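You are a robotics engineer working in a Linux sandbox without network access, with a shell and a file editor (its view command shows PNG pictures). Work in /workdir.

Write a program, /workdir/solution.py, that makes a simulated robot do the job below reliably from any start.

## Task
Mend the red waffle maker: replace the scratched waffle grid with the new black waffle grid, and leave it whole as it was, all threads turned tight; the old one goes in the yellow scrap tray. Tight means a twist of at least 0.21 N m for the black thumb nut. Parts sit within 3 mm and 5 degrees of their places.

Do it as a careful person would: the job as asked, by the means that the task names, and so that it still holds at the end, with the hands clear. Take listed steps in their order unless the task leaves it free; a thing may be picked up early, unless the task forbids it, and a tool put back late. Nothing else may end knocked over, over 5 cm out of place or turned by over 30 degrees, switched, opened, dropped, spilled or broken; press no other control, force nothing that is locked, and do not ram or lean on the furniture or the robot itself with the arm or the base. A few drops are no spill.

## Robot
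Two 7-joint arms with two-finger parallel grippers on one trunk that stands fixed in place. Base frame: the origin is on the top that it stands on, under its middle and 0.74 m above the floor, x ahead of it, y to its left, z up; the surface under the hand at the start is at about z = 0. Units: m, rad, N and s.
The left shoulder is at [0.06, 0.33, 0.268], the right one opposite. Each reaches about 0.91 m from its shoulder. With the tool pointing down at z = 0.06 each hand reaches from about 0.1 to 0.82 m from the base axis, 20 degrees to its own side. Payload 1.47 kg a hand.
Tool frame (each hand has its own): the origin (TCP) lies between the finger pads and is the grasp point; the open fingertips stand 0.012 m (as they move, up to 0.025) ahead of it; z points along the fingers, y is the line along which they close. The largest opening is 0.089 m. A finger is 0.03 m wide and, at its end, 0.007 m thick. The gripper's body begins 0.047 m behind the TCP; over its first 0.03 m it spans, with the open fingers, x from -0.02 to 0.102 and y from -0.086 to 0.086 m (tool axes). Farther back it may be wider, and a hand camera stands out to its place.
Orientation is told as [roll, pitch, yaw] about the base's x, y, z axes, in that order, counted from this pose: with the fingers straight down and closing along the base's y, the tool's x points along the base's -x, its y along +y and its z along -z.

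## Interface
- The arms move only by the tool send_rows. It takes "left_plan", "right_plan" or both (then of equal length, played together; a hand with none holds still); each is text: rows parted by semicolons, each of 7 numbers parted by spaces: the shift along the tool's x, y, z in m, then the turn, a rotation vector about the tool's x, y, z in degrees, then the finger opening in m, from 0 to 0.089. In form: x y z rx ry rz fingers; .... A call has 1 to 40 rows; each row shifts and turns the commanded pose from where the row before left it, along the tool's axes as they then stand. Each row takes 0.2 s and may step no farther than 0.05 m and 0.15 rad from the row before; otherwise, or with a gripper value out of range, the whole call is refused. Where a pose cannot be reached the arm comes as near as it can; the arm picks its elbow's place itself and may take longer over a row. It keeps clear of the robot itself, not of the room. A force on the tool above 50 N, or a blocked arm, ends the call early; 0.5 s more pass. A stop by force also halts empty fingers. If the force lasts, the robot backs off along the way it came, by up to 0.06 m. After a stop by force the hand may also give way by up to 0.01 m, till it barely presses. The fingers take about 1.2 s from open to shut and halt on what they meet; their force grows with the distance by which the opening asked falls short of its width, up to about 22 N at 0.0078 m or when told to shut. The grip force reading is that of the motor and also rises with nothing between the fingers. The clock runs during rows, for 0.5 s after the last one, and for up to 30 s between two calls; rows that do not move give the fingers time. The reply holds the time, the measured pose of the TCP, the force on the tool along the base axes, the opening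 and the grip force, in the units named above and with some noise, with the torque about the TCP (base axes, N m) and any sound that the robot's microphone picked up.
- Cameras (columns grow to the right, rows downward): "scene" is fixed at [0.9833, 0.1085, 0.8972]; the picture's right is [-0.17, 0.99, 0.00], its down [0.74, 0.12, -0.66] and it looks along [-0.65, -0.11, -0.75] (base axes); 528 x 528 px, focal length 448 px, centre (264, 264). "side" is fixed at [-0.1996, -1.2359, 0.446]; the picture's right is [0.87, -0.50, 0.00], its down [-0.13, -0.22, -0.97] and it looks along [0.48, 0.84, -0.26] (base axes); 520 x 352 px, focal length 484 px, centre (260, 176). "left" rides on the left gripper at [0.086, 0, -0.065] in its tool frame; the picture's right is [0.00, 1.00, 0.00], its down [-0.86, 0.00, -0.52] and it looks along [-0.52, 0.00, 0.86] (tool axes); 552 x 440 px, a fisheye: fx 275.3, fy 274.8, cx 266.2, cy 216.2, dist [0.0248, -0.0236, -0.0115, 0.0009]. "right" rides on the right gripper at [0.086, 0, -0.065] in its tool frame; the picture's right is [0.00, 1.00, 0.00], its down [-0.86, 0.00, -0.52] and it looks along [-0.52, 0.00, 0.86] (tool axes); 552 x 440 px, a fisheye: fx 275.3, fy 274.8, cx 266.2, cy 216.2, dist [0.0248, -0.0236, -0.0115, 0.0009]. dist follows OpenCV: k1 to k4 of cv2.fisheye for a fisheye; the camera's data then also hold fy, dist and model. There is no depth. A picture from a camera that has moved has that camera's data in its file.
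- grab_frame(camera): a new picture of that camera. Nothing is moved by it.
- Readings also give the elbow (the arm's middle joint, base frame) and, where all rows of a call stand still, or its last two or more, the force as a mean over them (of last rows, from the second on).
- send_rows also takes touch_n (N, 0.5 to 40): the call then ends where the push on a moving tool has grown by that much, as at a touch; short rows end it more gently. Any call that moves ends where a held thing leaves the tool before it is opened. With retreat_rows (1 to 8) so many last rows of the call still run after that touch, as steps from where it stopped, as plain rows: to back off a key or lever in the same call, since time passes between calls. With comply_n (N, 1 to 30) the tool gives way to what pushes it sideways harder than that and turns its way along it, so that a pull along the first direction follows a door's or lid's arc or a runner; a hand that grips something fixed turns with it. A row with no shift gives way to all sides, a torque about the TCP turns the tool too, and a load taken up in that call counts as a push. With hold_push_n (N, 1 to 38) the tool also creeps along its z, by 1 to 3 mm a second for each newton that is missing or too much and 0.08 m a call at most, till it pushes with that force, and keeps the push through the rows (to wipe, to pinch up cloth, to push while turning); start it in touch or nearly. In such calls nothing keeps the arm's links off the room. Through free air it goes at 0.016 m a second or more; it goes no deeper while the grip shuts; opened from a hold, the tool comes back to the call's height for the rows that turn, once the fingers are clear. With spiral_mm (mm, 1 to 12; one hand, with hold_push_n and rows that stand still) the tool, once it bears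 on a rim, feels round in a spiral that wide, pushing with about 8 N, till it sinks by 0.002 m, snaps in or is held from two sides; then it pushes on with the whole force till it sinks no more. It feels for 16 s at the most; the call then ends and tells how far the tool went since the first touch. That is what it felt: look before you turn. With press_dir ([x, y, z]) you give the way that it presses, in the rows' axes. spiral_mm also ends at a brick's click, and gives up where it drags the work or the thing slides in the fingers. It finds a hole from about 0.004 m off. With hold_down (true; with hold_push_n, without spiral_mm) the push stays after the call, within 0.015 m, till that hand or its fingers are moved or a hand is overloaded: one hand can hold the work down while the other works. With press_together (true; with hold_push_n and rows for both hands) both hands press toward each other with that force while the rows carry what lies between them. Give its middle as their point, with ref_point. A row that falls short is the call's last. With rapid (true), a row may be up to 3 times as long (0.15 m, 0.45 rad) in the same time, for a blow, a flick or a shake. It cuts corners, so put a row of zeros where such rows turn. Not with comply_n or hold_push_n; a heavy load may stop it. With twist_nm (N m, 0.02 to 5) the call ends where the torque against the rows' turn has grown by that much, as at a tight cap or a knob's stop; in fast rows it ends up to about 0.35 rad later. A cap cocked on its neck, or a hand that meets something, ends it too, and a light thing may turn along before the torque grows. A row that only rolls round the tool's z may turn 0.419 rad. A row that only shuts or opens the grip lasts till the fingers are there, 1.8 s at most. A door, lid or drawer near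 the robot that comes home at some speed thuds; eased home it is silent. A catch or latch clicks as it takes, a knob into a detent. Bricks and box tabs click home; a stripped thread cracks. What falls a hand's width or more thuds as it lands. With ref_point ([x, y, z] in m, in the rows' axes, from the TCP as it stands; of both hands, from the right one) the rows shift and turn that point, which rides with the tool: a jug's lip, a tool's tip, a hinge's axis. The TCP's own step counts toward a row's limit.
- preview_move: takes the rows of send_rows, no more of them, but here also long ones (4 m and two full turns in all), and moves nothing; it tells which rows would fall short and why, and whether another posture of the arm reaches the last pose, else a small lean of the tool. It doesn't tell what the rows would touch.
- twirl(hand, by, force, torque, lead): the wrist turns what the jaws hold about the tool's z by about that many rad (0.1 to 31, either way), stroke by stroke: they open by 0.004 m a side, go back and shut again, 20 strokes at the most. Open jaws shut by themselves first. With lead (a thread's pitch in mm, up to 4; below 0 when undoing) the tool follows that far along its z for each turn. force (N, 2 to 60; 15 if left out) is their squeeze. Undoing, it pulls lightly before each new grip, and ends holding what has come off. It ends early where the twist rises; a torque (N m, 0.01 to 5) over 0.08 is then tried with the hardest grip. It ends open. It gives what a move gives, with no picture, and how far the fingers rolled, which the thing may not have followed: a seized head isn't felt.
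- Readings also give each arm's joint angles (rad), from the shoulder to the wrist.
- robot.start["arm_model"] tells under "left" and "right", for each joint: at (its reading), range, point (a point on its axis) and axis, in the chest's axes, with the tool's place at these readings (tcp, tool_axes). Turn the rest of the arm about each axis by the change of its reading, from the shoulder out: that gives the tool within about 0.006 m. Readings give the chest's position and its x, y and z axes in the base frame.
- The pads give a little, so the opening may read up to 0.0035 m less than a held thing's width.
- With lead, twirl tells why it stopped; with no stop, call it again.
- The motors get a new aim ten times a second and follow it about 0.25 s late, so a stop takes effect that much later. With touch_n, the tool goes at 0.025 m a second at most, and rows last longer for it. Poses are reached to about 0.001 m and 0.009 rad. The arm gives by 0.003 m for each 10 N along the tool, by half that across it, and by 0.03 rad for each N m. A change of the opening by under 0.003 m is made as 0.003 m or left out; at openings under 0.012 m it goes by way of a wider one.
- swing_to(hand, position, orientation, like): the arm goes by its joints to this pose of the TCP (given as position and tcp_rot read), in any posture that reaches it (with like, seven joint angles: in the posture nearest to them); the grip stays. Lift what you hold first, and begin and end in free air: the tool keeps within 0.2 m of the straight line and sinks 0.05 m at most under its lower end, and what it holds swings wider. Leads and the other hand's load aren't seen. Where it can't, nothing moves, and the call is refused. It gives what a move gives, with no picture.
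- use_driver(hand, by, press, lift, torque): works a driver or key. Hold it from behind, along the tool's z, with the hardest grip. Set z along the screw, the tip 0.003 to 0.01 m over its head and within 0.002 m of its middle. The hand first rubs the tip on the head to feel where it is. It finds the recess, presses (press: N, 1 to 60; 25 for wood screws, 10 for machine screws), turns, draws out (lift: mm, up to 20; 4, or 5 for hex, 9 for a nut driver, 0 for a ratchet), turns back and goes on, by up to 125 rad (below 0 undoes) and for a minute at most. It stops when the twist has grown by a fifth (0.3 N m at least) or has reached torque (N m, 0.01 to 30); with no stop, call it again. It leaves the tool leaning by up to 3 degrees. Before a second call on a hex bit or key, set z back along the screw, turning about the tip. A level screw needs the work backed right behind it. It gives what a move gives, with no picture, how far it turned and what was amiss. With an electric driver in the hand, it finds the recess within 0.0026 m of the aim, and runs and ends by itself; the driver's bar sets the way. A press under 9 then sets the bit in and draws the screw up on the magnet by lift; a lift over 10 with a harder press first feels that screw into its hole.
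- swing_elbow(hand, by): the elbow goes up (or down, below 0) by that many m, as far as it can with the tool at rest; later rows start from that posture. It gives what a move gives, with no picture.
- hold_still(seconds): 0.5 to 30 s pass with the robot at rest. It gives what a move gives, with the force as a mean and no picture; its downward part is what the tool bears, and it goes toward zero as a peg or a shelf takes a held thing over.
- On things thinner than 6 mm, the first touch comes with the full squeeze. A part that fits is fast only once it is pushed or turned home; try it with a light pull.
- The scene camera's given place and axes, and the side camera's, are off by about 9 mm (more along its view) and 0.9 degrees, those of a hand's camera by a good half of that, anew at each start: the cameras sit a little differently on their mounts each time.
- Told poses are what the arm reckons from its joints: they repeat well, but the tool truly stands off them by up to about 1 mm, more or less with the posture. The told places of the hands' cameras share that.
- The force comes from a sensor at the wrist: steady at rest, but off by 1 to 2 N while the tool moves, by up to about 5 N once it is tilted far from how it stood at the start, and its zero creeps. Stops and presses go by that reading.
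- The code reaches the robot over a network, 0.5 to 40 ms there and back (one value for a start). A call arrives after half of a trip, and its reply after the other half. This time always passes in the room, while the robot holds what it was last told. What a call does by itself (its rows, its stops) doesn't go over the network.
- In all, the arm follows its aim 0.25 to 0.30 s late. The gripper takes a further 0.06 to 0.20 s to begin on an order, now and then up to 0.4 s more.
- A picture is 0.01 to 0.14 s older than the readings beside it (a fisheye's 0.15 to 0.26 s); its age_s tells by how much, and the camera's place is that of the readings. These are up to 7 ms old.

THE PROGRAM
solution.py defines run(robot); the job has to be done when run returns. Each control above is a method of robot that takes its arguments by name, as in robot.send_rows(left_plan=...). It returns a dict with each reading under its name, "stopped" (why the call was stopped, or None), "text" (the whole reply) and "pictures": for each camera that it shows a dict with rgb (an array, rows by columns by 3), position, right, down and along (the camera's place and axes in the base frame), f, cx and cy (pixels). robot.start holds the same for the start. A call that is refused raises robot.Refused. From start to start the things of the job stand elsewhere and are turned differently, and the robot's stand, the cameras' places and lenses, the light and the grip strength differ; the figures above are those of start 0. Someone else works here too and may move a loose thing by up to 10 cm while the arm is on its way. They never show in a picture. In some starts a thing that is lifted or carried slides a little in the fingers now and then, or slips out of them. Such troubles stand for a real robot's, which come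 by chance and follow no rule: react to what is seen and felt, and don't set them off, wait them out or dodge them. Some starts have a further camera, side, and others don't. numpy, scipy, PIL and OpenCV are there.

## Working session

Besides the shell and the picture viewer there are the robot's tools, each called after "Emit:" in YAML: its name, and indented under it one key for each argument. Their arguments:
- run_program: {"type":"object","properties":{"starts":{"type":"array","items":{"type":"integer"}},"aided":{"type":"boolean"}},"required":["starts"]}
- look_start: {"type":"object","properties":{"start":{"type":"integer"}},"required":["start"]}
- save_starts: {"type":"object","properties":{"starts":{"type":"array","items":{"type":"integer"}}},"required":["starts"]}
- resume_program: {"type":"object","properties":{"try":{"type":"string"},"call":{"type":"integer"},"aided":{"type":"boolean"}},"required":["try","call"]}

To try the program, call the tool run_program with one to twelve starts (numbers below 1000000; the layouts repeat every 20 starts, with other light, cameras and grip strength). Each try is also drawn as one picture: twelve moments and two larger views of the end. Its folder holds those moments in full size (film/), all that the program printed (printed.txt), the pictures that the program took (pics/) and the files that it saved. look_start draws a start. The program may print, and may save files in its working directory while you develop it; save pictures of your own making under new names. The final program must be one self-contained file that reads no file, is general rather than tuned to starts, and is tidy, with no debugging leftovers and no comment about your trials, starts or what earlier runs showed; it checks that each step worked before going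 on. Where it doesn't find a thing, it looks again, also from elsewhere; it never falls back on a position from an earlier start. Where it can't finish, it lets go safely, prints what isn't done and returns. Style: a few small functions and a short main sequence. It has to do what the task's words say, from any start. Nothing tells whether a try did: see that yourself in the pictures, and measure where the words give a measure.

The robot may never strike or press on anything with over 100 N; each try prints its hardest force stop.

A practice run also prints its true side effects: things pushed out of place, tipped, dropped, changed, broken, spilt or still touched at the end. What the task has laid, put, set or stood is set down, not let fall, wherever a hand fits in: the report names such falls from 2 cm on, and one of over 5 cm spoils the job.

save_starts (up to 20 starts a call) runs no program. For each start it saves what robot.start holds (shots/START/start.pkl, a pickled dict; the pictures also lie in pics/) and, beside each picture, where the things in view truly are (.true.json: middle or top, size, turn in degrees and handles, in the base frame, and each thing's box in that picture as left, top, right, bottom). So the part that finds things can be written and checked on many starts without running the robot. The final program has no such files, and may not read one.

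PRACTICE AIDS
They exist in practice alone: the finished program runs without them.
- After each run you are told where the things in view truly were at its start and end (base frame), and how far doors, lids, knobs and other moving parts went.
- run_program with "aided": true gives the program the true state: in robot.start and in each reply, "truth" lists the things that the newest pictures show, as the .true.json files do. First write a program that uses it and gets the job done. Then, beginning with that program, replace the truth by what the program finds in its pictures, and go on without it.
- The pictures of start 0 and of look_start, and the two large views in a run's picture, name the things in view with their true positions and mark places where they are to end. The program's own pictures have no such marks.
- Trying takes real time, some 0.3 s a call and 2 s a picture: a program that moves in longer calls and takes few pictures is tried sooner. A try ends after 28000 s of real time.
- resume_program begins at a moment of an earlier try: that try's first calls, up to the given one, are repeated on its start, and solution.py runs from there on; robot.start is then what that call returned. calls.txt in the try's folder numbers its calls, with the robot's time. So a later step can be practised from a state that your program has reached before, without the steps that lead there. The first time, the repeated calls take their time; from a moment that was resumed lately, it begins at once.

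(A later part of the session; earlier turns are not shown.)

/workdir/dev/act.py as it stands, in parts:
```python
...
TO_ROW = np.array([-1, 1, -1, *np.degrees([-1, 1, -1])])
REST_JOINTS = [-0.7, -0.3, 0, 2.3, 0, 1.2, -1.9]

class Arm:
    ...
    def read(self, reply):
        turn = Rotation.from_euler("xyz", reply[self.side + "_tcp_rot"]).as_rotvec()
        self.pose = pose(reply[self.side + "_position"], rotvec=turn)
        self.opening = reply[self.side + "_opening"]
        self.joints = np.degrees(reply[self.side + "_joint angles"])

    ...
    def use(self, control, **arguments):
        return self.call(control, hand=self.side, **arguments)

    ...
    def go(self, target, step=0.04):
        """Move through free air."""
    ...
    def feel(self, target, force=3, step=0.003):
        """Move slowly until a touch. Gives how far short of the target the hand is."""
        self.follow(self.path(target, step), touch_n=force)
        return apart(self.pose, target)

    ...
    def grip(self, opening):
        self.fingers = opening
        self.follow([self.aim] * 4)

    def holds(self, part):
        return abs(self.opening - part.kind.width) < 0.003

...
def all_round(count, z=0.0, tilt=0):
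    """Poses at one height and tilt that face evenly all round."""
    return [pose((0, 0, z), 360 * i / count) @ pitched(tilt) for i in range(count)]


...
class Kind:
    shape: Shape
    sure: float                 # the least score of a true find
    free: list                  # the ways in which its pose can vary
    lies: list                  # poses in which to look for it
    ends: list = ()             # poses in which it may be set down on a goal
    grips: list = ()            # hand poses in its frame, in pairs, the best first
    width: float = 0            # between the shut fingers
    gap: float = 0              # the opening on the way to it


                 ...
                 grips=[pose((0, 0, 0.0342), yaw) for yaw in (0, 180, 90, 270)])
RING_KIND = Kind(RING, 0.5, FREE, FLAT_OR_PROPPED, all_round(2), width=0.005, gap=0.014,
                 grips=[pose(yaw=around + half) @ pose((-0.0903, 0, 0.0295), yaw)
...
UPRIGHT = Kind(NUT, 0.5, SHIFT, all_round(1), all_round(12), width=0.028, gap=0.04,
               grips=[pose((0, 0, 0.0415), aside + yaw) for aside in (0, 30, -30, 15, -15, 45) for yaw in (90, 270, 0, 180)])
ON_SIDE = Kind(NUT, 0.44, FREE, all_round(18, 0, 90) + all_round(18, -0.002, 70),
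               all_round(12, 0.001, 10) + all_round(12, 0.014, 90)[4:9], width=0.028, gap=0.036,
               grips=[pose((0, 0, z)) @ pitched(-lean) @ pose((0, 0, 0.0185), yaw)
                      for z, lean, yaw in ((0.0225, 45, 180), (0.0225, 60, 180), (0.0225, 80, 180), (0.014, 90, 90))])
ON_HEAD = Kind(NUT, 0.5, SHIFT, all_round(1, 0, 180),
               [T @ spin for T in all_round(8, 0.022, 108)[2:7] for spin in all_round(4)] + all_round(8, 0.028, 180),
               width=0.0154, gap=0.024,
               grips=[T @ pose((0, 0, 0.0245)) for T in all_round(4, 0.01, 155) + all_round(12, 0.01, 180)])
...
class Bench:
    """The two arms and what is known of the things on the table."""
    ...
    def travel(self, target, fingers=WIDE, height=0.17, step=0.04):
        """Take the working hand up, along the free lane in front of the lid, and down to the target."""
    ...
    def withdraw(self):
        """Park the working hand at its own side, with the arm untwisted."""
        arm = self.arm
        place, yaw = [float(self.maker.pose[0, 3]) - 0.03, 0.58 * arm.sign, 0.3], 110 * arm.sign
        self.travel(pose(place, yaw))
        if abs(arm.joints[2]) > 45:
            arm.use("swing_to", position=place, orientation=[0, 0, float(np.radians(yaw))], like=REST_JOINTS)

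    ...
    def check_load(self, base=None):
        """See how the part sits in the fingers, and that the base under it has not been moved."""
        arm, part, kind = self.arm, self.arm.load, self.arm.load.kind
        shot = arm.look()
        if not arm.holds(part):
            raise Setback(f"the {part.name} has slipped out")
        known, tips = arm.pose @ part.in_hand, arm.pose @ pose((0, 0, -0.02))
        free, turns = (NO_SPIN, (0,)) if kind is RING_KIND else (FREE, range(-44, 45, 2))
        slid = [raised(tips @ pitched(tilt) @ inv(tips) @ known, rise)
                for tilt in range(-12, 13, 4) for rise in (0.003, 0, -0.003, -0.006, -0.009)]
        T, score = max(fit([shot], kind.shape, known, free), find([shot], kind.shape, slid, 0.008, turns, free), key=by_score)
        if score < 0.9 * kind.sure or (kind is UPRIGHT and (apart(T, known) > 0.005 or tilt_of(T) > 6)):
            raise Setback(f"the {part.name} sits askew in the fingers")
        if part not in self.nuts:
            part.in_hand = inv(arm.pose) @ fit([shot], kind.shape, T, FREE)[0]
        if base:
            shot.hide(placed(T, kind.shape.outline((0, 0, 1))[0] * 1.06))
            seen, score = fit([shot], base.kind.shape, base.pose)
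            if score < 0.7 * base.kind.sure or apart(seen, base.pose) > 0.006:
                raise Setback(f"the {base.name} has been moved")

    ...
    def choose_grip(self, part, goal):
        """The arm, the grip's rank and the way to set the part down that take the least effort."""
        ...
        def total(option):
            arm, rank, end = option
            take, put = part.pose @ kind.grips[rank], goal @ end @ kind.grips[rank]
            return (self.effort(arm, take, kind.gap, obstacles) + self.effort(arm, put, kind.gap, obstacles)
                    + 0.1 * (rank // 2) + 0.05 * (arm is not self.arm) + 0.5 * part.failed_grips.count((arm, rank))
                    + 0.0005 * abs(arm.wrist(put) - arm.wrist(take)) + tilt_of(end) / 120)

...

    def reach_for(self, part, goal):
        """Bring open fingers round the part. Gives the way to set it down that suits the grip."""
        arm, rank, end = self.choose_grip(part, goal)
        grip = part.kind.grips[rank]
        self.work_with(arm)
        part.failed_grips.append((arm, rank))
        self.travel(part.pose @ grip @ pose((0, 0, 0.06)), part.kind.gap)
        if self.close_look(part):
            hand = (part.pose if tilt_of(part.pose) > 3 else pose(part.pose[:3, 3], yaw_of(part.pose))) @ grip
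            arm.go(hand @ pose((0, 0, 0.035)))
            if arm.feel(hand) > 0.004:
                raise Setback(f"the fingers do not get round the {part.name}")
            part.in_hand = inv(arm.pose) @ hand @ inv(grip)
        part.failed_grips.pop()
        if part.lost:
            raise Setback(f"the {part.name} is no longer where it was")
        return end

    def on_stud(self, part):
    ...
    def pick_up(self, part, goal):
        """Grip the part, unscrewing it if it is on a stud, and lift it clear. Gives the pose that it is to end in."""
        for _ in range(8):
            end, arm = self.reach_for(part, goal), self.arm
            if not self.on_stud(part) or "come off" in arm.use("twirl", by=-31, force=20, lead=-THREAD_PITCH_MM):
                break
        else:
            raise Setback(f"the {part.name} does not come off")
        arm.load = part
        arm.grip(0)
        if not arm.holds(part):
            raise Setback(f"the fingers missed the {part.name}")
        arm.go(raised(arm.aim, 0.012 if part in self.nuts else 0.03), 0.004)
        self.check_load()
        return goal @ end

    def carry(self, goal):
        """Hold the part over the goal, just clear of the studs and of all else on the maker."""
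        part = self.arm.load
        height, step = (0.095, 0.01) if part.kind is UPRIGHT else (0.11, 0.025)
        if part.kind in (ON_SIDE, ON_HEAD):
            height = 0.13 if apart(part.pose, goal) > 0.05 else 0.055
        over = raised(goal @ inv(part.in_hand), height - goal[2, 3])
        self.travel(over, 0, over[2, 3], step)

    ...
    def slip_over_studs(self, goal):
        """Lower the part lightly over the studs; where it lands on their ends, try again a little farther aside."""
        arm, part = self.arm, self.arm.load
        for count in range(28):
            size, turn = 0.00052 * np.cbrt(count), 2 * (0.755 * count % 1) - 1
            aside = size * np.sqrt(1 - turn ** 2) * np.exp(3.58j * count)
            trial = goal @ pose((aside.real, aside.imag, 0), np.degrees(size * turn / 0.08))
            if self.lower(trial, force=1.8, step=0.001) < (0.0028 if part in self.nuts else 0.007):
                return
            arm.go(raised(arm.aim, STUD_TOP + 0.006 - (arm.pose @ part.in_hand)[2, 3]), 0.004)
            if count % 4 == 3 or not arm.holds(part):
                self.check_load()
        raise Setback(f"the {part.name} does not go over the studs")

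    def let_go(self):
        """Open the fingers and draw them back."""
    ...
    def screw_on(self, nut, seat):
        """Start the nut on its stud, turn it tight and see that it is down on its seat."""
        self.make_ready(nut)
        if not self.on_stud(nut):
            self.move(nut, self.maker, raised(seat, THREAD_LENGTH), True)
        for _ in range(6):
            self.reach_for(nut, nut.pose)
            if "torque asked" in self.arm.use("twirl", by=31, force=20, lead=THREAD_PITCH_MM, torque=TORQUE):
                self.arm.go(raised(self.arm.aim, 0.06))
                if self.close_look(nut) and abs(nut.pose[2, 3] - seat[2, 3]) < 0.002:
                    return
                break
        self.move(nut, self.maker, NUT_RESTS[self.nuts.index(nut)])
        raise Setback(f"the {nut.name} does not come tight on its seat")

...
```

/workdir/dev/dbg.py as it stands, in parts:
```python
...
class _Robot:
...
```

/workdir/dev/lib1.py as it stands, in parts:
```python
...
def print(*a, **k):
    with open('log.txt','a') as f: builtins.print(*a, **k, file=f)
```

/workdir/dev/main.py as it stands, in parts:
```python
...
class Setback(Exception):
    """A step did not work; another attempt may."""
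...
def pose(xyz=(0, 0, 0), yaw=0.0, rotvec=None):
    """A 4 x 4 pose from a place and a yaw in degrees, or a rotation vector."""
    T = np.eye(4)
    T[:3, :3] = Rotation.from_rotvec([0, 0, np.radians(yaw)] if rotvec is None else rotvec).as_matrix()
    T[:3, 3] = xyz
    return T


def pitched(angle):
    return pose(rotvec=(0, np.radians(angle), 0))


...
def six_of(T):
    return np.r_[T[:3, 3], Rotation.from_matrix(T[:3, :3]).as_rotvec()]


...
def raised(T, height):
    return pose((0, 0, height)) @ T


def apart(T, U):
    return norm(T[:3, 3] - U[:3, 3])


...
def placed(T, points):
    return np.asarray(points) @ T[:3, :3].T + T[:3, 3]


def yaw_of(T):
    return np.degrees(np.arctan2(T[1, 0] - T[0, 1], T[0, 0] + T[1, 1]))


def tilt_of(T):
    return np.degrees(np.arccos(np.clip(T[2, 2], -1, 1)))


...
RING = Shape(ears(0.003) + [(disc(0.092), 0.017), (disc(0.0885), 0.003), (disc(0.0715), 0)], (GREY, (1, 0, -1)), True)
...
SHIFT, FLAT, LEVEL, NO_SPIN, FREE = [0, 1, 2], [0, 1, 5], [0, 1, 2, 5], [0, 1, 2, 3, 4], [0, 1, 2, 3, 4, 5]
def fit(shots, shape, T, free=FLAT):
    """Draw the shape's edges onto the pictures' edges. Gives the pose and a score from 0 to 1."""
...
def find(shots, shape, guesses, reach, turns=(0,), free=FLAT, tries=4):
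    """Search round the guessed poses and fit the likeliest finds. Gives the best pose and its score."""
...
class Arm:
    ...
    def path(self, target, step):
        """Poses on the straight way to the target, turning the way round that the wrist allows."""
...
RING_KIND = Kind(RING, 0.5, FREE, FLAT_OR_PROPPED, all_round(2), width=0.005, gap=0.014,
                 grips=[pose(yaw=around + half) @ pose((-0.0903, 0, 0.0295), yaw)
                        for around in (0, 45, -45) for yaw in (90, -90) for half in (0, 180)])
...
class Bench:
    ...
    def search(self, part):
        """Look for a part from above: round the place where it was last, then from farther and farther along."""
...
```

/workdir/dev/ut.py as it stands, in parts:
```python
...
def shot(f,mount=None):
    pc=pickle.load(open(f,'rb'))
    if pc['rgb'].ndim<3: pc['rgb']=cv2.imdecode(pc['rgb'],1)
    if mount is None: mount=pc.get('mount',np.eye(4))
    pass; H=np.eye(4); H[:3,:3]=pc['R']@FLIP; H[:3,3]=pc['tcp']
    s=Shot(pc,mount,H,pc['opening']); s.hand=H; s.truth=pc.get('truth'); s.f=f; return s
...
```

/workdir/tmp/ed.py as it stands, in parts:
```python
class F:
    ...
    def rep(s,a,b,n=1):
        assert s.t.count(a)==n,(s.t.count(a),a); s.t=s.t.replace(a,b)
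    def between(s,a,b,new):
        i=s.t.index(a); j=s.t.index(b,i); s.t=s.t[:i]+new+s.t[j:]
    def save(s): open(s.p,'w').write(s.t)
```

```bash
cd /workdir && cat dev/dbg.py dev/mk.sh tmp/r.py tmp/ed.py; cat dev/sum.sh dev/ev.sh dev/lg.sh; ls runs | tail -3; ls tmp
```

```text
# ---- development logging
import pickle as _pk, traceback as _tb, time as _time, sys as _sys
np.set_printoptions(suppress=True, linewidth=220, precision=4)
_st = dict(n=0, clock=0, calls=0, depth=0)
def _log(*a):
    with open('log.txt', 'a') as f: print('%4d %6.1f' % (_st['calls'], _st['clock']), ' ' * _st['depth'], *a, file=f)
def _fmt(v):
    if isinstance(v, np.ndarray) and v.shape == (4, 4): return '<%.4f %.4f %.4f y%.1f t%.1f>' % (*v[:3, 3], yaw_of(v), tilt_of(v))
    if isinstance(v, Part): return v.name
    if isinstance(v, Arm): return v.side
    if isinstance(v, (tuple, list)): return '(' + ' '.join(_fmt(x) for x in v) + ')'
    if isinstance(v, (float, np.floating)): return '%.4f' % v
    if isinstance(v, Shot): return 'p%03d' % v.n
    return getattr(v, '__name__', str(v))
class _Robot:
    def __init__(s, r): s.r = r; s.start = r.start; s.Refused = r.Refused
    def __getattr__(s, name):
        def call(**kw):
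            _st['calls'] += 1
            r = getattr(s.r, name)(**kw); _st['truth'] = r.get('truth')
            if 'clock' in r:
                _st['clock'] = r['clock']; k = kw.get('hand') or ('left' if 'left_plan' in kw else 'right')
                x = [l for l in r['text'].split('\n') if not l.startswith(('left_', 'right_', 'chest', 'clock', 'stops so', 'head pan')) and 'joints allow a turn' not in l]
                _log('  .', name, k, r[k + '_position'], np.degrees(r[k + '_tcp_rot']).round(1), 'F', r[k + '_ft_force'], 'op', r[k + '_opening'], 'q', np.round(r[k + '_joint angles'], 2),
                     {a: b for a, b in kw.items() if not a.endswith('_plan') and a != 'hand'} or '', '>> %s' % x if x else '')
            return r
        return call
def _trace(cls, name):
    f = getattr(cls, name)
    def g(self, *a, **k):
        _log(name, _fmt(a)); _st['depth'] += 1
        try: r = f(self, *a, **k)
        except Setback as e:
            if not hasattr(e, 'seen'): e.seen = 1; _log('SETBACK', e)
            raise
        finally: _st['depth'] -= 1
        if r is not None: _log(name, '->', _fmt(r))
        return r
    g.__name__ = name; setattr(cls, name, g)
for _n in [n for n in vars(Bench) if not n.startswith('_') and n not in ('others', 'effort', 'work_near', 'on_stud', 'travel', 'work_with', 'view_from', 'accept', 'spot', 'persist')]: _trace(Bench, _n)
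_look = Arm.look
def _look2(self):
    s = _look(self); _st['n'] += 1; s.n = _st['n']; fr = _sys._getframe(1)
    while fr.f_code.co_name in ('view_from', '<listcomp>'): fr = fr.f_back
    tag = fr.f_code.co_name.replace('_', '')
    pc = dict(s.picture); pc.update(tcp=self.pose[:3, 3], R=self.pose[:3, :3] @ np.diag([-1., 1, -1]), opening=self.opening, truth=_st['truth'], mount=self.mount)
    pc['rgb'] = cv2.imencode('.png', pc['rgb'])[1]
    _pk.dump(pc, open('p%03d_%s_%s.pkl' % (s.n, self.side, tag), 'wb'))
    _log('PIC', s.n, tag, _fmt(self.pose))
    for t in _st['truth'] or []:
        if any(w in t['name'] for w in ('nut', 'ring', 'grid')) and norm(np.array(t['centre'][:2]) - self.pose[:2, 3]) < (.06 if 'nut' in t['name'] else .1): _log('   TRUE', t['name'], t['centre'], t['yaw'], t['tilt'])
    return s
Arm.look = _look2
_find = find
def find(shots, shape, *a, **k):
    t = _time.time(); r = _find(shots, shape, *a, **k)
    _log('find', [n for n, v in globals().items() if v is shape][0], _fmt(shots), _fmt(r), '%.1fs' % (_time.time() - t)); return r
_KINDS = dict(GRID_KIND=GRID_KIND, RING_KIND=RING_KIND, UPRIGHT=UPRIGHT, ON_SIDE=ON_SIDE, ON_HEAD=ON_HEAD, MAKER_KIND=MAKER_KIND, TRAY_KIND=TRAY_KIND)
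_persist = Bench.persist
def _persist2(b, *a):
    _pk.dump(dict(parts=[(p.pose, p.lost, [n for n, k in _KINDS.items() if k is p.kind][0]) for p in b.parts], arms=[(m.aim, m.fingers, m.mount) for m in b.arms], arm=b.arm.side), open('state_%d.pkl' % _st['calls'], 'wb'))
    return _persist(b, *a)
Bench.persist = _persist2
def _restore(robot, path):
    r = _Robot(robot); r.start = dict(robot.start)
    r.start.setdefault('arm_model', _pk.load(open('/workdir/shots/0/start.pkl', 'rb'))['arm_model'])
    b = Bench(r); s = _pk.load(open(path, 'rb'))
    for p, (T, lost, k) in zip(b.parts, s['parts']): p.pose, p.lost, p.kind = T, lost, _KINDS[k]
    for m, v in zip(b.arms, s['arms']): m.aim, m.fingers, m.mount = v
    b.arm = getattr(b, s['arm']); return b
_run = run
def run(robot):
    t = _time.time()
    try: _run(_Robot(robot))
    except Exception: _log('CRASH', _tb.format_exc()); print('CRASH', _tb.format_exc()[-600:])
    _log('END real %.0f s' % (_time.time() - t))
cd /workdir; cat dev/see.py dev/act.py > dev/main.py; cat dev/main.py dev/dbg.py $1 > solution.py; python -c "import solution"

def run(robot):
    b=Bench(_Robot(robot)); m=b.maker; t=_time.time()
    try:
        b.persist(b.survey)
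        for nut,rest in zip(b.nuts,NUT_RESTS): b.persist(b.move,nut,m,rest)
        for k in range(6):
            b.persist(lambda: b.move(b.ring,None,b.free_spot(.125)@pose(yaw=[0,.7,-.7,1.4,-1.4,0][k])))
            b.persist(b.move,b.ring,m,RING_SEAT,True)
        b.withdraw()
    except Exception: _log('CRASH', _tb.format_exc()); print('CRASH', _tb.format_exc()[-300:])
    _log('END real %.0f s' % (_time.time() - t))
class F:
    def __init__(s,p): s.p=p; s.t=open(p).read()
    def rep(s,a,b,n=1):
        assert s.t.count(a)==n,(s.t.count(a),a); s.t=s.t.replace(a,b)
    def between(s,a,b,new):
        i=s.t.index(a); j=s.t.index(b,i); s.t=s.t[:i]+new+s.t[j:]
    def save(s): open(s.p,'w').write(s.t)
cd /workdir; for d in runs/$1*; do echo == $d $(tail -1 $d/log.txt); grep -E "SETBACK|CRASH" $d/log.txt | sed -E 's/ +/ /g' | cut -c1-130;  grep -E "find MAKER" $d/log.txt | sed -E 's/.* y(.*) t.*/\1/' | tr '\n' ' '; echo;  grep -E "lower ->|slip_over" $d/log.txt | sed -E 's/.*-> //; s/.*slip_over.*/|/' | tr '\n' ' '; echo; done; date
sh /workdir/dev/lg.sh $1 $2 $3 400 | grep -E "TRUE batter|find RING|SETB|choose_grip ->|lower ->| move |touch_n|PIC.*checkload|held thing|${4:-zzz}" | sed -E 's/q \[[^]]*\]//; s/\. send_rows//; s/\(.... ?.?hand\).*//; s/batter drip ring//; s/ [0-9.]*s$//; s/^ *([0-9]+) [0-9.]+/\1/' | uniq -f1 | cut -c1-130
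#!/bin/sh
# usage: lg.sh run from to [width]
awk -v a=$2 -v b=$3 '$1>=a && $1<=b' /workdir/runs/$1/log.txt | sed -E 's/ +/ /g' | cut -c1-${4:-230}
029_start39
029_start46
029_start48
a.png
a.py
a1.py
a2.py
a3.py
a4.py
a5.py
b.png
cal.pkl
ed.py
m.png
r.py
sc0.png
sc1.png
t1.py
t2.py
t3.py
t4.py
t5.py
v.py
x.py
x1.py
x2.py
x3.py
x4.py
```

```bash
cd /workdir && sed -n 298,345p dev/act.py; cat dev/ut.py; cat dev/ring.py; cat tmp/a5.py
```

```text
        if any(score < 0.4 or apart(grid, maker @ GRID_SEAT) > 0.002 for grid, score in checks):
            raise Setback(f"the pictures of the {arm.side} camera do not agree with each other")
        arm.mount, self.maker.pose = mount, maker

    def survey(self):
        """Find everything before anything is taken apart."""
        self.find_maker()
        for self.arm in self.arms:
            self.withdraw()
        for arm, part in ((self.right, self.tray), (self.left, self.new)):
            self.calibrate(arm)
            part.pose = self.maker.pose @ pose((-0.03, 0.3 * arm.sign, 0))
        for part, seat in zip((self.old, self.ring, *self.nuts), (GRID_SEAT, RING_SEAT, *NUT_SEATS)):
            part.pose, part.lost = self.maker.pose @ seat, False
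        self.search(self.tray)
        self.search(self.new)

    def accept(self, part, kind, T, score):
        """Take a find as the part's pose, unless it is doubtful."""
        part.lost = score < kind.sure
        if kind is MAKER_KIND:
            T = T @ pose(yaw=180 * (T[0, 0] < 0))
        if kind is ON_SIDE:
            T = pose(T[:3, 3], np.degrees(np.arctan2(T[1, 2], T[0, 2]))) @ pitched(tilt_of(T))
        if not part.lost:
            part.kind, part.pose = kind, T
        return not part.lost

    def spot(self, part, shots):
        """Find the part in these pictures, at or near its known pose."""
        kind = part.kind
        guesses = [raised(part.pose, rise) for rise in ((0, -0.006, 0.006) if 2 in kind.free else (0,))]
        turns = range(-6, 7, 2) if 5 in kind.free else (0,)
        return self.accept(part, kind, *find(shots, kind.shape, guesses, 0.012, turns, kind.free))

    def close_look(self, part):
        """Measure the part under the hand; a nut is too small to show its height from one side only."""
        arm = self.arm
        if part not in self.nuts:
            return self.spot(part, [arm.look()])
        x, y, z = (part.pose @ NUT_MIDDLE)[:3, 3]
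        view = pose((x, y, max(z + 0.088, 0.125)), yaw_of(arm.aim))
        shots = []
        for turn in (-80 * arm.sign * np.sign(arm.wrist(view) or 1), 0):
            arm.go(view @ pose(yaw=turn))
            shots.append(arm.look())
        return self.spot(part, shots)

import pickle,glob,sys,time
sys.path.insert(0,'/workdir/dev')
from see import *
np.set_printoptions(suppress=True,linewidth=200,precision=2)
FLIP=np.diag([-1.,1,-1])
def shot(f,mount=None):
    pc=pickle.load(open(f,'rb'))
    if pc['rgb'].ndim<3: pc['rgb']=cv2.imdecode(pc['rgb'],1)
    if mount is None: mount=pc.get('mount',np.eye(4))
    pass; H=np.eye(4); H[:3,:3]=pc['R']@FLIP; H[:3,3]=pc['tcp']
    s=Shot(pc,mount,H,pc['opening']); s.hand=H; s.truth=pc.get('truth'); s.f=f; return s
def true(s,name,near=None):
    c=[t for t in s.truth if t['name']==name]
    if not c: return None
    t=min(c,key=lambda t:0 if near is None else np.linalg.norm(np.array(t['centre'][:2])-near[:2]))
    h={'black thumb nut':.028,'batter drip ring':.017,'yellow scrap tray':.03}.get(name,.018)
    T=pose(np.array(t['centre'])-[0,0,h/2],t['yaw']+90)
    if name=='red waffle maker': T=T@pose((-.005,0,0)); T[2,3]=0
    return T
def draw(s,*items,sc=2,mask=True,text=None):
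    im=np.ascontiguousarray(s.picture['rgb'][...,::-1]); im=(255*(im/255.)**.7).astype(np.uint8)
    if mask: im[s.clear==0]=im[s.clear==0]*[1,.7,.7]+0
    im=cv2.resize(im,None,fx=sc,fy=sc,interpolation=cv2.INTER_CUBIC)
    for k,(sh,T) in enumerate(items):
        if T is None: continue
        _,px,_=s.visible(sh,T)
        for p in px: cv2.circle(im,(int(((p.real+.5)*sc-.5)*16),int(((p.imag+.5)*sc-.5)*16)),12 if sc>1 else 4,[(0,255,0),(0,0,255),(255,0,0),(255,0,255)][k%4],-1,cv2.LINE_AA,4)
    im=np.ascontiguousarray(im[::-1,::-1]); cv2.putText(im,text or '/'.join(s.f.split('/')[-2:]),(3,14),0,.5,(0,255,255),1)
    return im
def tile(ims,cols,out='/workdir/tmp/m.png'):
    h,w=ims[0].shape[:2]; W=np.zeros((h*((len(ims)+cols-1)//cols),w*cols,3),np.uint8)
    for k,i in enumerate(ims): W[h*(k//cols):h*(k//cols+1),w*(k%cols):w*(k%cols+1)]=i
    cv2.imwrite(out,W)
def err(T,U,per=180): return np.r_[1000*(T[:3,3]-U[:3,3]),(yaw_of(T)-yaw_of(U)+per/2)%per-per/2,tilt_of(T)]
import sys,re,glob
for d in sorted(sum((glob.glob('runs/%s_*'%p) for p in sys.argv[1:]),[])):
    out=[];on=False;hand=None
    for l in open(d+'/log.txt'):
        if ' move (' in l or 'screw_on' in l:
            on='move (drip ring' in l
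            if on: out.append(['OFF' if 'None' in l else 'ON','',[]])
        if not on: continue
        m=re.search(r'choose_grip -> \((.)\w+ (\d+)',l)
        if m: out[-1][1]=m[1]+m[2]
        if 'PIC' in l: tag=l.split()[4]
        m=re.search(r'find RING .* t(\S+)> (\S+)\)',l)
        if m and tag=='checkload': out[-1][2].append(m[1])
        if 'lower ->' in l and out[-1][0]=='ON': out[-1][2].append('.')
        if 'SETBACK' in l: out[-1][2].append('!'+('left' if 'left the' in l else 'askew' if 'askew' in l else 'x'))
    print(d[5:].replace('start',''),' | '.join('%s %s %s'%(a,b,' '.join(c).replace('. .','..').replace('. .','..')) for a,b,c in out)[:330])
import sys; sys.path.insert(0,'tmp')
from a3 import *
from multiprocessing import Pool
def one(c):
    d,tr,out=c; o=[]
    for f,T0 in out[:8]:
        s=shot(f); T=fit([s],RING,T0,NO_SPIN)[0]; T=fit([s],RING,T,NO_SPIN)[0]
        r=[fit([s],RING,T@pose(yaw=a),FREE) for a in (-2,-1,0,1,2)]; U=max(r,key=by_score)[0]
        V=find([s],RING,[T],.004,np.arange(-3,3.1,.25),FREE)[0]
        o.append('%5.2f/%5.2f'%(wrapped(yaw_of(inv(s.hand)@U),45),wrapped(yaw_of(inv(s.hand)@V),45)))
    return '%-12s n%2d '%(d[5:],tr)+' '.join(o)
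if __name__=='__main__':
    print('\n'.join(Pool(4).map(one,list(cases()))))
```

```bash
cd /workdir && cat > tmp/b1.py <<'E'
import sys,re; sys.path.insert(0,'dev')
from ut import *
import main as M
from multiprocessing import Pool
def cases():
    for d in sorted(glob.glob('runs/029_*')):
        rank=None;on=False
        for l in open(d+'/log.txt'):
            if ' move (' in l: on='drip ring' in l
            m=re.search(r'choose_grip -> \((\w+) (\d+)',l)
            if m: side,rank=m[1],int(m[2])
            if on and 'PIC' in l and 'checkload' in l:
                n=int(l.split()[3]); yield glob.glob(d+'/p%03d_*.pkl'%n)[0],rank
def one(c):
    f,rank=c; s=shot(f)
    t=[t for t in s.truth or [] if 'ring' in t['name']]
    if not t or abs(s.picture['opening']-.005)>.003: return None
    t=t[0]; known=s.hand@inv(M.RING_KIND.grips[rank]); tips=s.hand@pose((0,0,-.02))
    out=[]
    A=[raised(tips @ pitched(tilt) @ inv(tips) @ known, rise) for tilt in range(-12, 13, 4) for rise in (0.003, 0, -0.003, -0.006, -0.009)]
    B=[raised(tips @ pose(rotvec=np.radians((droop,tilt,0))) @ inv(tips) @ known, rise) for tilt in range(-12, 13, 4) for droop in range(-12,13,4) for rise in (0.003, 0, -0.003, -0.006, -0.009)]
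    for G in (A,B):
        t0=time.time()
        T,sc=max(fit([s],RING,known,NO_SPIN),find([s],RING,G,.008,(0,),NO_SPIN),key=by_score)
        out+=[norm(placed(T,(0,0,.0085))-t['centre'])*1000,tilt_of(T),sc,time.time()-t0]
    return f[5:-14],rank,t['tilt'],np.degrees(six_of(inv(tips)@T@inv(known)@tips)[3:]),out
if __name__=='__main__':
    R=[r for r in Pool(4).map(one,list(cases())) if r]
    print(len(R))
    for r in R:
        o=r[4]
        if o[0]>2.5 or o[4]>2.5 or o[2]<.5 or o[6]<.5 or r[2]>6: print(r[0],r[1],r[2],r[3].round(1),np.array(o).round(2))
E
nproc; time python tmp/b1.py
```

```text
2
223
029_start21/p084_left 0 9 [10.2  0.1 -0. ] [11.89  4.15  0.33  0.59  0.95  8.62  0.75  1.83]
029_start27/p071_left 0 8 [ 2.4 -0.1 -0.1] [0.72 8.76 0.79 0.49 0.72 8.76 0.79 1.62]
029_start27/p084_left 0 8 [2.6 0.2 0.1] [1.07 8.86 0.8  0.52 1.08 8.99 0.8  1.61]
029_start46/p049_left 0 8 [2.3 0.3 0. ] [0.52 7.74 0.83 0.56 0.51 7.82 0.83 1.58]
029_start46/p050_left 0 9 [11.3  0.4 -0. ] [16.11  9.12  0.32  0.5   0.88  8.86  0.79  1.98]
029_start46/p055_left 0 8 [ 2.4  0.3 -0.1] [1.14 8.15 0.83 0.51 1.14 8.15 0.83 1.54]
029_start46/p089_left 0 16 [2.  0.7 0.4] [ 0.67 16.48  0.78  0.52  0.67 16.48  0.78  1.37]
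029_start46/p094_left 0 8 [ 8.7  0.7 -0.1] [11.14 12.23  0.36  0.56  0.6   8.82  0.83  1.61]
029_start48/p039_right 4 6 [ 6.1 -1.8 -0.2] [1.07 7.12 0.77 0.53 4.88 6.34 0.61 1.86]
029_start48/p043_right 2 11 [-8.6 -2.6 -0.1] [10.06 17.37  0.36  0.56  2.03 10.43  0.73  2.2 ]
029_start48/p047_right 4 6 [-0.7  0.9  0.1] [1.35 6.06 0.73 0.55 4.24 4.17 0.6  2.2 ]
029_start48/p061_right 4 8 [ 9.6  0.9 -0.1] [2.41 9.94 0.42 0.59 1.67 9.27 0.77 2.02]
029_start48/p065_right 4 8 [ 9.4  0.8 -0.1] [3.43 9.61 0.42 0.58 1.8  9.15 0.77 1.73]
029_start48/p075_right 4 8 [10.9 -3.1 -0. ] [13.59  7.71  0.45  0.58  1.28  8.95  0.76  1.65]
029_start48/p076_right 4 4 [ 8.8 -8.9  0.1] [15.6  10.25  0.39  0.55  1.43  4.38  0.72  1.83]
029_start48/p077_right 4 5 [14.9 -7.7  0.3] [26.63 12.2   0.31  0.52  2.11  5.87  0.69  1.89]
029_start48/p078_right 4 8 [12.8  0.2  0.1] [36.25 13.5   0.23  0.57 15.42  7.74  0.31  2.09]
029_start48/p079_right 4 9 [11.3  2.  -0.5] [54.29 19.02  0.23  0.57 25.9  10.89  0.21  2.2 ]
029_start48/p084_right 4 14 [ 5.9  2.2 -0.5] [ 4.07 12.55  0.58  0.51  2.19 14.61  0.66  1.83]
029_start48/p085_right 4 10 [16.1  1.9 -0. ] [30.11 17.91  0.33  0.63  1.12 10.57  0.69  2.06]
029_start48/p090_right 4 12 [ 2.4 -1.9 -0.2] [ 1.79 11.93  0.73  0.53  1.79 11.93  0.73  1.87]
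029_start48/p091_right 4 9 [10.1  4.  -0.1] [14.42 10.85  0.39  0.58  1.53  9.65  0.68  1.98]
029_start48/p096_left 6 31 [-6.5  1.   0.3] [ 1.87 30.37  0.76  0.56  1.9  30.45  0.76  1.47]
029_start48/p103_right 2 13 [-3.7  0.7  0.1] [ 1.5  12.54  0.71  0.61  1.67 12.81  0.76  1.76]
029_start48/p104_right 2 2 [-5.6  0.4  0. ] [5.68 1.42 0.54 0.58 1.94 2.23 0.69 1.55]
029_start48/p105_right 2 2 [-8.   0.2 -0. ] [16.34  7.78  0.38  0.5   1.03  1.94  0.7   2.03]
029_start48/p106_right 2 7 [-14.   -0.7   0.1] [26.79 10.75  0.3   0.51  1.26  6.02  0.64  2.27]
029_start48/p125_right 4 31 [ 10.2 -10.7   0.3] [47.72 10.92  0.3   0.5  30.88 13.2   0.28  2.18]
029_start48/p129_left 0 11 [2.1 0.5 0.2] [ 1.61 11.19  0.85  0.5   1.61 11.19  0.85  1.62]
029_start48/p138_right 4 9 [ 9.6  1.  -0.1] [10.22  5.1   0.4   0.53  1.51  9.69  0.75  1.89]
029_start48/p144_right 2 13 [-1.9 -0.4 -0. ] [ 2.1  13.07  0.75  0.57  2.09 13.08  0.75  1.66]
029_start48/p149_right 2 14 [-2.2  0.2  0.1] [ 2.14 13.63  0.76  0.55  2.14 13.64  0.76  1.58]
029_start48/p154_right 5 10 [10.3 -0.7  0. ] [10.98  8.37  0.46  0.55  1.43 10.3   0.75  1.8 ]
029_start48/p155_right 5 17 [ 14.1 -13.2   0.1] [28.6   6.05  0.33  0.57 24.91 10.4   0.35  1.94]
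029_start48/p159_left 0 15 [2.4 0.2 0.6] [ 1.53 14.49  0.87  0.55  1.53 14.49  0.87  1.58]
029_start48/p164_left 0 14 [2.3 0.2 0.6] [ 1.42 14.35  0.86  0.44  1.42 14.35  0.86  1.59]
029_start48/p169_left 0 14 [ 2.5  0.5 -0.4] [ 1.29 14.36  0.86  0.5   1.27 14.57  0.87  1.72]
real	2m14.304s
user	4m21.585s
sys	0m1.862s
```

```bash
cd /workdir && cat > tmp/b2.py <<'E'
import glob,re,sys,collections
C=collections.Counter()
for d in sorted(sum((glob.glob('runs/%s_*'%p) for p in sys.argv[1:]),[])):
    L=open(d+'/log.txt').read().split('\n')
    for i,l in enumerate(L):
        if 'withdraw (' in l:
            j=i+1; last=None
            while j<len(L) and (' . ' in L[j] or 'lane' in L[j]):
                m=re.search(r'\. (\w+) (\w+) \[(\S+), (\S+), (\S+)\].* q \[([^]]*)\]',L[j])
                if m and abs(abs(float(m[4]))-.58)<.003 and abs(float(m[5])-.3)<.003: last=m
                elif m and last: break
                j+=1
            if last: C[(last[2],last[1][:8],round(float(last[3]),1),tuple(round(float(x)*5)/5 for x in last[6].split()))]+=1
for k in sorted(C): print(k,C[k])
E
python tmp/b2.py 028 029; sh dev/lg.sh 028_start20 1 2000 200 | grep -A12 -E "reach_for -> " | grep -E "send_rows" | sed -E 's/q \[.*//' | cut -c1-120 | head -30
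```

```text
('left', 'send_row', 0.3, (-0.6, -0.6, -0.2, 2.4, -0.2, 1.4, -2.0)) 2
('left', 'send_row', 0.3, (-0.6, -0.4, -0.2, 2.4, 0.0, 1.4, -2.0)) 1
('left', 'send_row', 0.3, (-0.4, -0.6, -0.4, 2.2, -0.2, 1.4, -2.0)) 1
('left', 'send_row', 0.3, (-0.4, -0.6, -0.4, 2.2, -0.2, 1.4, -1.8)) 4
('left', 'send_row', 0.3, (-0.4, -0.6, -0.4, 2.4, -0.2, 1.4, -1.8)) 1
('left', 'send_row', 0.3, (-0.4, -0.6, -0.2, 2.2, -0.2, 1.4, -2.0)) 1
('left', 'send_row', 0.3, (-0.4, -0.6, -0.2, 2.4, -0.2, 1.4, -2.0)) 1
('left', 'send_row', 0.3, (-0.4, -0.4, -0.4, 2.2, -0.2, 1.4, -1.8)) 13
('left', 'send_row', 0.3, (-0.4, -0.4, -0.2, 2.2, -0.2, 1.4, -1.8)) 2
('left', 'send_row', 0.3, (-0.4, -0.4, -0.2, 2.2, 0.0, 1.4, -2.0)) 1
('left', 'send_row', 0.3, (-0.4, -0.4, -0.2, 2.2, 0.0, 1.4, -1.8)) 1
('left', 'send_row', 0.3, (-0.2, -0.6, -0.6, 2.2, -0.2, 1.4, -1.8)) 2
('left', 'send_row', 0.3, (-0.2, -0.6, -0.4, 2.2, -0.2, 1.4, -1.8)) 9
('left', 'send_row', 0.3, (-0.2, -0.4, -0.6, 2.2, -0.2, 1.4, -1.8)) 4
('left', 'send_row', 0.3, (-0.2, -0.4, -0.4, 2.2, -0.2, 1.4, -1.8)) 20
('left', 'send_row', 0.3, (0.0, -0.6, -0.6, 2.2, -0.4, 1.4, -1.6)) 1
('left', 'send_row', 0.3, (0.0, -0.4, -0.6, 2.2, -0.4, 1.4, -1.6)) 2
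('left', 'send_row', 0.3, (0.0, -0.4, -0.6, 2.2, -0.2, 1.4, -1.8)) 28
('left', 'send_row', 0.3, (0.0, -0.4, -0.6, 2.2, -0.2, 1.4, -1.6)) 10
('left', 'send_row', 0.4, (-0.6, -0.2, -0.2, 2.2, 0.0, 1.2, -1.8)) 1
('left', 'send_row', 0.4, (-0.4, -0.4, -0.4, 2.2, 0.0, 1.2, -1.8)) 1
('left', 'send_row', 0.4, (-0.4, -0.4, -0.4, 2.2, 0.0, 1.4, -1.8)) 2
('left', 'send_row', 0.4, (-0.4, -0.4, -0.2, 2.2, 0.0, 1.2, -1.8)) 1
('left', 'send_row', 0.4, (-0.2, -0.4, -0.4, 2.2, -0.2, 1.2, -1.8)) 1
('left', 'send_row', 0.4, (-0.2, -0.4, -0.4, 2.2, -0.2, 1.4, -1.8)) 16
('left', 'send_row', 0.4, (0.0, -0.4, -0.6, 2.0, -0.2, 1.2, -1.8)) 1
('left', 'send_row', 0.4, (0.0, -0.4, -0.6, 2.2, -0.2, 1.4, -1.8)) 18
('left', 'send_row', 0.4, (0.0, -0.4, -0.4, 2.2, -0.2, 1.4, -1.8)) 2
('right', 'send_row', 0.3, (-0.6, -0.4, -0.2, 2.2, 0.0, 1.4, -2.0)) 2
('right', 'send_row', 0.3, (-0.4, -0.6, -0.4, 2.2, -0.2, 1.4, -2.0)) 1
('right', 'send_row', 0.3, (-0.4, -0.6, -0.4, 2.2, -0.2, 1.4, -1.8)) 2
('right', 'send_row', 0.3, (-0.4, -0.6, -0.4, 2.4, -0.2, 1.4, -2.0)) 1
('right', 'send_row', 0.3, (-0.4, -0.4, -0.4, 2.2, -0.2, 1.4, -1.8)) 3
('right', 'send_row', 0.3, (-0.4, -0.4, -0.2, 2.2, -0.2, 1.4, -1.8)) 1
('right', 'send_row', 0.3, (-0.4, -0.4, -0.2, 2.2, 0.0, 1.4, -1.8)) 7
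('right', 'send_row', 0.3, (-0.2, -0.6, -0.6, 2.2, -0.2, 1.4, -1.8)) 3
('right', 'send_row', 0.3, (-0.2, -0.6, -0.4, 2.2, -0.2, 1.4, -1.8)) 1
('right', 'send_row', 0.3, (-0.2, -0.4, -0.6, 2.2, -0.2, 1.4, -1.8)) 1
('right', 'send_row', 0.3, (-0.2, -0.4, -0.4, 2.2, -0.2, 1.4, -1.8)) 17
('right', 'send_row', 0.3, (0.0, -0.6, -0.6, 2.2, -0.4, 1.4, -1.6)) 1
('right', 'send_row', 0.3, (0.0, -0.4, -0.6, 2.2, -0.4, 1.4, -1.6)) 2
('right', 'send_row', 0.3, (0.0, -0.4, -0.6, 2.2, -0.2, 1.4, -1.8)) 10
('right', 'send_row', 0.3, (0.0, -0.4, -0.6, 2.2, -0.2, 1.4, -1.6)) 8
('right', 'send_row', 0.4, (-0.4, -0.2, -0.2, 2.2, 0.0, 1.4, -1.8)) 1
('right', 'send_row', 0.4, (-0.2, -0.4, -0.4, 2.2, -0.2, 1.4, -1.8)) 5
('right', 'send_row', 0.4, (0.0, -0.4, -0.6, 2.2, -0.2, 1.4, -1.8)) 9
('right', 'send_row', 0.4, (0.0, -0.4, -0.6, 2.2, -0.2, 1.4, -1.6)) 1
('right', 'send_row', 0.4, (0.0, -0.4, -0.4, 2.2, -0.2, 1.4, -1.8)) 1
('right', 'swing_el', 0.3, (-0.2, -0.4, -0.4, 2.2, -0.2, 1.4, -1.8)) 2
 84 195.9 . send_rows left [0.3649, 0.1109, 0.1702] [ -0.8 0.1 -59.1] F [0.3, -0.2, -0.6] op 0.0389 
 85 202.4 . send_rows left [0.3647, 0.1105, 0.1727] [ 0. -0.2 90.2] F [0.2, -0.1, -0.2] op 0.0389 
 86 205.4 . send_rows left [0.365, 0.1109, 0.1736] [ -0.2 0. 170.3] F [-0.4, -0.1, -0.5] op 0.0389 
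 87 206.1 . send_rows left [0.3649, 0.1108, 0.1735] [ -0.2 0. 170.3] F [-0.4, -0.1, -0.4] op 0.0389 
 95 282.1 . send_rows left [0.3644, 0.1111, 0.17] [ 0.4 0.4 -59.7] F [0.0, 0.0, -0.8] op 0.0389 
 96 288.7 . send_rows left [0.3644, 0.1112, 0.1751] [ 0. 0.1 90. ] F [0.1, 0.2, -0.5] op 0.0389 
 97 291.6 . send_rows left [0.3653, 0.111, 0.1771] [ 0. 0.1 170.1] F [0.2, -0.3, -0.1] op 0.0389 
 98 292.4 . send_rows left [0.3647, 0.1108, 0.1766] [ 0. 0.1 170. ] F [0.0, -0.3, -0.4] op 0.0389 
 106 324.6 . send_rows left [0.3646, 0.1096, 0.1272] [ 0. 0. -60.] F [0.0, 0.2, -1.1] op 0.0281 
 107 326.1 . send_rows left [0.365, 0.1091, 0.1396] [ 0. 0. -60.] F [-0.3, -0.2, -0.9] op 0.0281 
 108 326.9 . send_rows left [0.3649, 0.1092, 0.1393] [ -0.1 0. -60. ] F [-0.3, -0.2, -0.9] op 0.0281 
 110 333.6 . send_rows left [0.2799, 0.1111, 0.1362] [ 0. 0.1 90.2] F [-0.1, 0.0, -0.4] op 0.0281 
 142 443.4 . send_rows right [0.3657, -0.1106, 0.1702] [ 1.2 -0.3 10.3] F [-0.3, -0.4, 0.0] op 0.0389 
 143 447.0 . send_rows right [0.3647, -0.1092, 0.1721] [ -0.1 0.1 -89.8] F [0.1, -0.3, 0.4] op 0.0389 
 144 449.9 . send_rows right [0.3648, -0.1092, 0.1743] [ 0. 0. -169.7] F [-0.4, 0.0, 0.1] op 0.0389 
 145 450.7 . send_rows right [0.3648, -0.1092, 0.1743] [ 0. 0. -169.6] F [-0.4, -0.1, 0.1] op 0.0389 
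 153 522.8 . send_rows right [0.3658, -0.11, 0.1704] [ 0.1 -0.7 9.7] F [-0.4, -0.3, 0.1] op 0.0413 
 154 526.3 . send_rows right [0.3648, -0.109, 0.1755] [ 0. -0.2 -89.8] F [-0.2, -0.3, 0.4] op 0.0413 
 155 529.3 . send_rows right [0.3647, -0.1092, 0.1767] [ -0.1 0. -169.7] F [-0.4, 0.2, 0.7] op 0.0413 
 156 530.0 . send_rows right [0.3647, -0.1092, 0.1766] [ -0.1 0. -169.6] F [-0.5, 0.1, 0.4] op 0.0413 
 164 586.0 . send_rows right [0.3656, -0.1106, 0.1275] [ 0.5 -0.2 9.8] F [-0.1, -1.0, -0.1] op 0.0276 
 165 587.5 . send_rows right [0.3659, -0.1101, 0.1394] [ 0.6 -0.2 9.8] F [-0.2, -0.6, -0.2] op 0.0276 
 166 588.3 . send_rows right [0.3658, -0.1101, 0.1393] [ 0.6 -0.2 9.8] F [-0.1, -0.6, -0.3] op 0.0276 
 168 592.0 . send_rows right [0.2798, -0.1102, 0.1362] [ 0.1 0. -89.9] F [-0.5, -0.7, 0.0] op 0.0276 
 201 642.9 . send_rows left [0.2754, 0.0017, 0.098] [-0.2 -0.2 89.9] F [0.6, -0.8, -0.6] op 0.0053 
 202 645.2 . send_rows left [0.2755, 0.0014, 0.1287] [ 0.1 -0.3 90.1] F [-0.1, -0.4, -3.0] op 0.0053 
 203 646.0 . send_rows left [0.2754, 0.0017, 0.1286] [ 0.1 -0.3 90.1] F [-0.2, -0.3, -3.0] op 0.0053 
 205 647.3 . send_rows left [0.2748, 0.0015, 0.1406] [ 0. -0.2 90.1] F [-0.2, -0.3, -2.8] op 0.0053 
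 206 648.3 . send_rows left [0.2755, 0.0022, 0.1401] [-0.1 -0.1 90.1] F [-0.5, -0.4, -2.9] op 0.0053 
 234 692.6 . send_rows right [0.3649, 0.0, 0.0968] [ -0.3 0. -90.4] F [-0.4, -1.4, 1.0] op 0.0216 
```

```bash
cd /workdir && cp dev/act.py dev/act_v4.py && python - <<'E'
import sys; sys.path.insert(0,'tmp')
from ed import F
f=F('dev/act.py')
f.rep("REST_JOINTS = [-0.7, -0.3, 0, 2.3, 0, 1.2, -1.9]","REST_JOINTS = [0, -0.45, -0.6, 2.2, -0.25, 1.35, -1.7]")
f.rep('''        if abs(arm.joints[2]) > 45:
            arm.use("swing_to"''','''        if abs(arm.joints - np.degrees(REST_JOINTS)).max() > 20:
            arm.use("swing_to"''')
f.rep("with the arm untwisted.","with the arm untwisted and out of the other's way.")
f.rep('''    width: float = 0            # between''','''    sound: int = 99             # how many of these are sound; the others are a last resort
    width: float = 0            # between''')
f.rep("all_round(2), width=0.005, gap=0.014,","all_round(2), sound=4, width=0.005, gap=0.014,")
f.between("        free, turns = (NO_SPIN","        if score < 0.9 * kind.sure",'''        free, turns, droops = (NO_SPIN, [0], range(-16, 17, 4)) if kind is RING_KIND else (FREE, range(-44, 45, 2), [0])
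        slid = [raised(tips @ pose(rotvec=np.radians((droop, tilt, 0))) @ inv(tips) @ known, rise)
                for droop in droops for tilt in range(-12, 13, 4) for rise in (0.003, 0, -0.003, -0.006, -0.009)]
        T, score = max(fit([shot], kind.shape, known, free), find([shot], kind.shape, slid, 0.008, turns, free, 10), key=by_score)
''')
f.rep('''                    + 0.1 * (rank // 2) + 0.05 * (arm is not self.arm) + 0.5 * part.failed_grips.count((arm, rank))
                    + 0.0005 * abs''','''                    + 0.1 * (rank // 2) + (rank >= kind.sound) + 0.5 * part.failed_grips.count((arm, rank))
                    + 0.05 * (arm is not self.arm) + 0.0005 * abs''')
f.rep('''    def reach_for(self, part, goal):
        """Bring open fingers round the part. Gives the way to set it down that suits the grip."""
        arm, rank, end = self.choose_grip(part, goal)
''','''    def reach_for(self, part, arm, rank):
        """Bring this arm's open fingers round the part, for the grip of that rank."""
''')
f.rep('''no longer where it was")
        return end
''','''no longer where it was")
''')
f.rep('''            end, arm = self.reach_for(part, goal), self.arm
''','''            arm, rank, end = self.choose_grip(part, goal)
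            self.reach_for(part, arm, rank)
''')
f.rep('''        arm.go(raised(arm.aim, 0.012 if part in self.nuts else 0.03), 0.004)
        self.check_load()
''','''        gripped = arm.aim
        if arm.feel(raised(gripped, 0.012 if part in self.nuts else 0.03), force=12, step=0.004) > 0.004 and arm.holds(part):
            part.failed_grips.append((arm, rank))
            arm.feel(gripped, force=20)
            self.let_go()
            raise Setback(f"the {part.name} is stuck")
        self.check_load()
''')
f.rep("self.reach_for(nut, nut.pose)","self.reach_for(nut, *self.choose_grip(nut, nut.pose)[:2])")
f.between("        part = self.arm.load\n        height, step","        over = raised(goal",'''        arm, part = self.arm, self.arm.load
        height, step = (0.095, 0.01) if part.kind is UPRIGHT else (0.125 if part is self.ring else 0.11, 0.025)
        held = arm.pose @ part.in_hand
        if part.kind in (ON_SIDE, ON_HEAD):
            height = 0.13 if apart(part.pose, goal) > 0.05 else 0.055
        elif tilt_of(held) > 4:
            arm.go(pose((*held[:2, 3], height), yaw_of(held)) @ inv(part.in_hand), step)
''')
f.save()
E
sh dev/lg.sh 028_start20 234 240 150;  sh dev/lg.sh 028_start34 1 2000 300 | grep -B3 -E "SETBACK" | sed -E 's/q \[[^]]*\]//' | cut -c1-250 | head -20
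cat > tmp/p.py <<'E'

def run(robot):
    b=Bench(_Robot(robot)); b.maker.pose=pose((0.315,-0.25,0)); b.maker.lost=False
    for b.arm in b.arms: b.withdraw()
    b.arm=b.left; b.travel(pose((0.224,-0.25,0.2),90))
    def test():
        print(np.radians(b.right.joints).round(2))
        for x,y in ((.224,-.25),(.21,-.25),(.19,-.25),(.224,-.27),(.224,-.29),(.2,-.29)):
            T=pose((x,y,0.097),90); P=b.left.path(T,.02)
            rows = [(*TO_ROW * six_of(inv(T) @ U), .02) for T, U in zip([b.left.aim] + P, P)]
            r=robot.preview_move(left_plan="; ".join(" ".join(f"{number:.6f}" for number in row) for row in rows))
            print(x,y,r['text'][:90].replace('\n',' '))
    for like in ([-0.7, -0.3, 0, 2.3, 0, 1.2, -1.9],[-.35,-.4,-.3,2.2,-.15,1.3,-1.8],REST_JOINTS):
        b.right.use("swing_to", position=[.285,-.58,.3], orientation=[0, 0, float(np.radians(-110))], like=like); test()
E
sh dev/mk.sh tmp/p.py
```

```text
 234 692.6 . send_rows right [0.3649, 0.0, 0.0968] [ -0.3 0. -90.4] F [-0.4, -1.4, 1.0] op 0.0216 q [ 0.43 0.14 0.4 2.29 -0.08 0.72 -0.68] 
 235 695.0 . send_rows right [0.3647, -0.0001, 0.1265] [ -0.3 0.1 -90.4] F [-0.3, -0.9, -3.7] op 0.0216 q [ 0.42 0.08 0.41 2.27 -0.04 0.8 -0.71] 
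 235 695.0 check_load ()
 236 695.7 . send_rows right [0.3646, -0.0002, 0.1262] [ -0.4 0.1 -90.4] F [-0.2, -0.8, -3.6] op 0.0216 q [ 0.42 0.08 0.41 2.27 -0.04 0.8 -0.71] 
 237 695.7 PIC 44 checkload <0.3646 -0.0002 0.1262 y-90.4 t0.4>
 237 695.7 find GRID (p044) (<0.3643 -0.0004 0.0913 y-0.2 t0.5> 0.7673) 0.2s
 237 695.7 pick_up -> <0.2815 -0.3150 0.0040 y-14.6 t0.0>
 237 695.7 carry (<0.2815 -0.3150 0.0040 y-14.6 t0.0>)
 238 697.0 . send_rows right [0.3643, 0.0004, 0.1456] [ -0.4 0.1 -90.3] F [0.0, -0.7, -3.5] op 0.0216 q [ 0.42 0.04 0.41 2.24 -0.02 0.86 -0.73] 
 238 697.0 lane (<0.3647 -0.0001 0.1449 y-90.3 t0.2> <0.2817 -0.3151 0.1449 y-104.8 t0.6>)
 238 697.0 lane -> (<0.3644 -0.0001 0.1449 y-90.3 t0.2> <0.3644 -0.3151 0.1449 y-90.3 t0.2>)
 239 697.9 . send_rows right [0.3644, 0.0004, 0.1454] [ -0.4 0.1 -90.3] F [0.1, -0.7, -3.5] op 0.0216 q [ 0.42 0.04 0.41 2.24 -0.02 0.86 -0.73] 
 240 701.3 . send_rows right [0.3644, -0.3147, 0.1448] [ 0. -0.2 -90.2] F [-0.1, -0.6, -4.0] op 0.0216 q [ 0.09 -0.46 -0.04 2.73 -0.03 0.87 -1.49] 
 379 894.6 . send_rows left [0.2756, 0.0477, 0.1162] [-0.8 0. 90.8] F [-0.1, -0.1, -2.3] op 0.0051  
 380 894.6 PIC 62 checkload <0.2756 0.0477 0.1162 y90.8 t0.8>
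 380 894.6 find RING (p062) (<0.3658 0.0496 0.0883 y1.0 t0.4> 0.8143) 0.2s
 380 894.6 SETBACK the drip ring does not go over the studs
```

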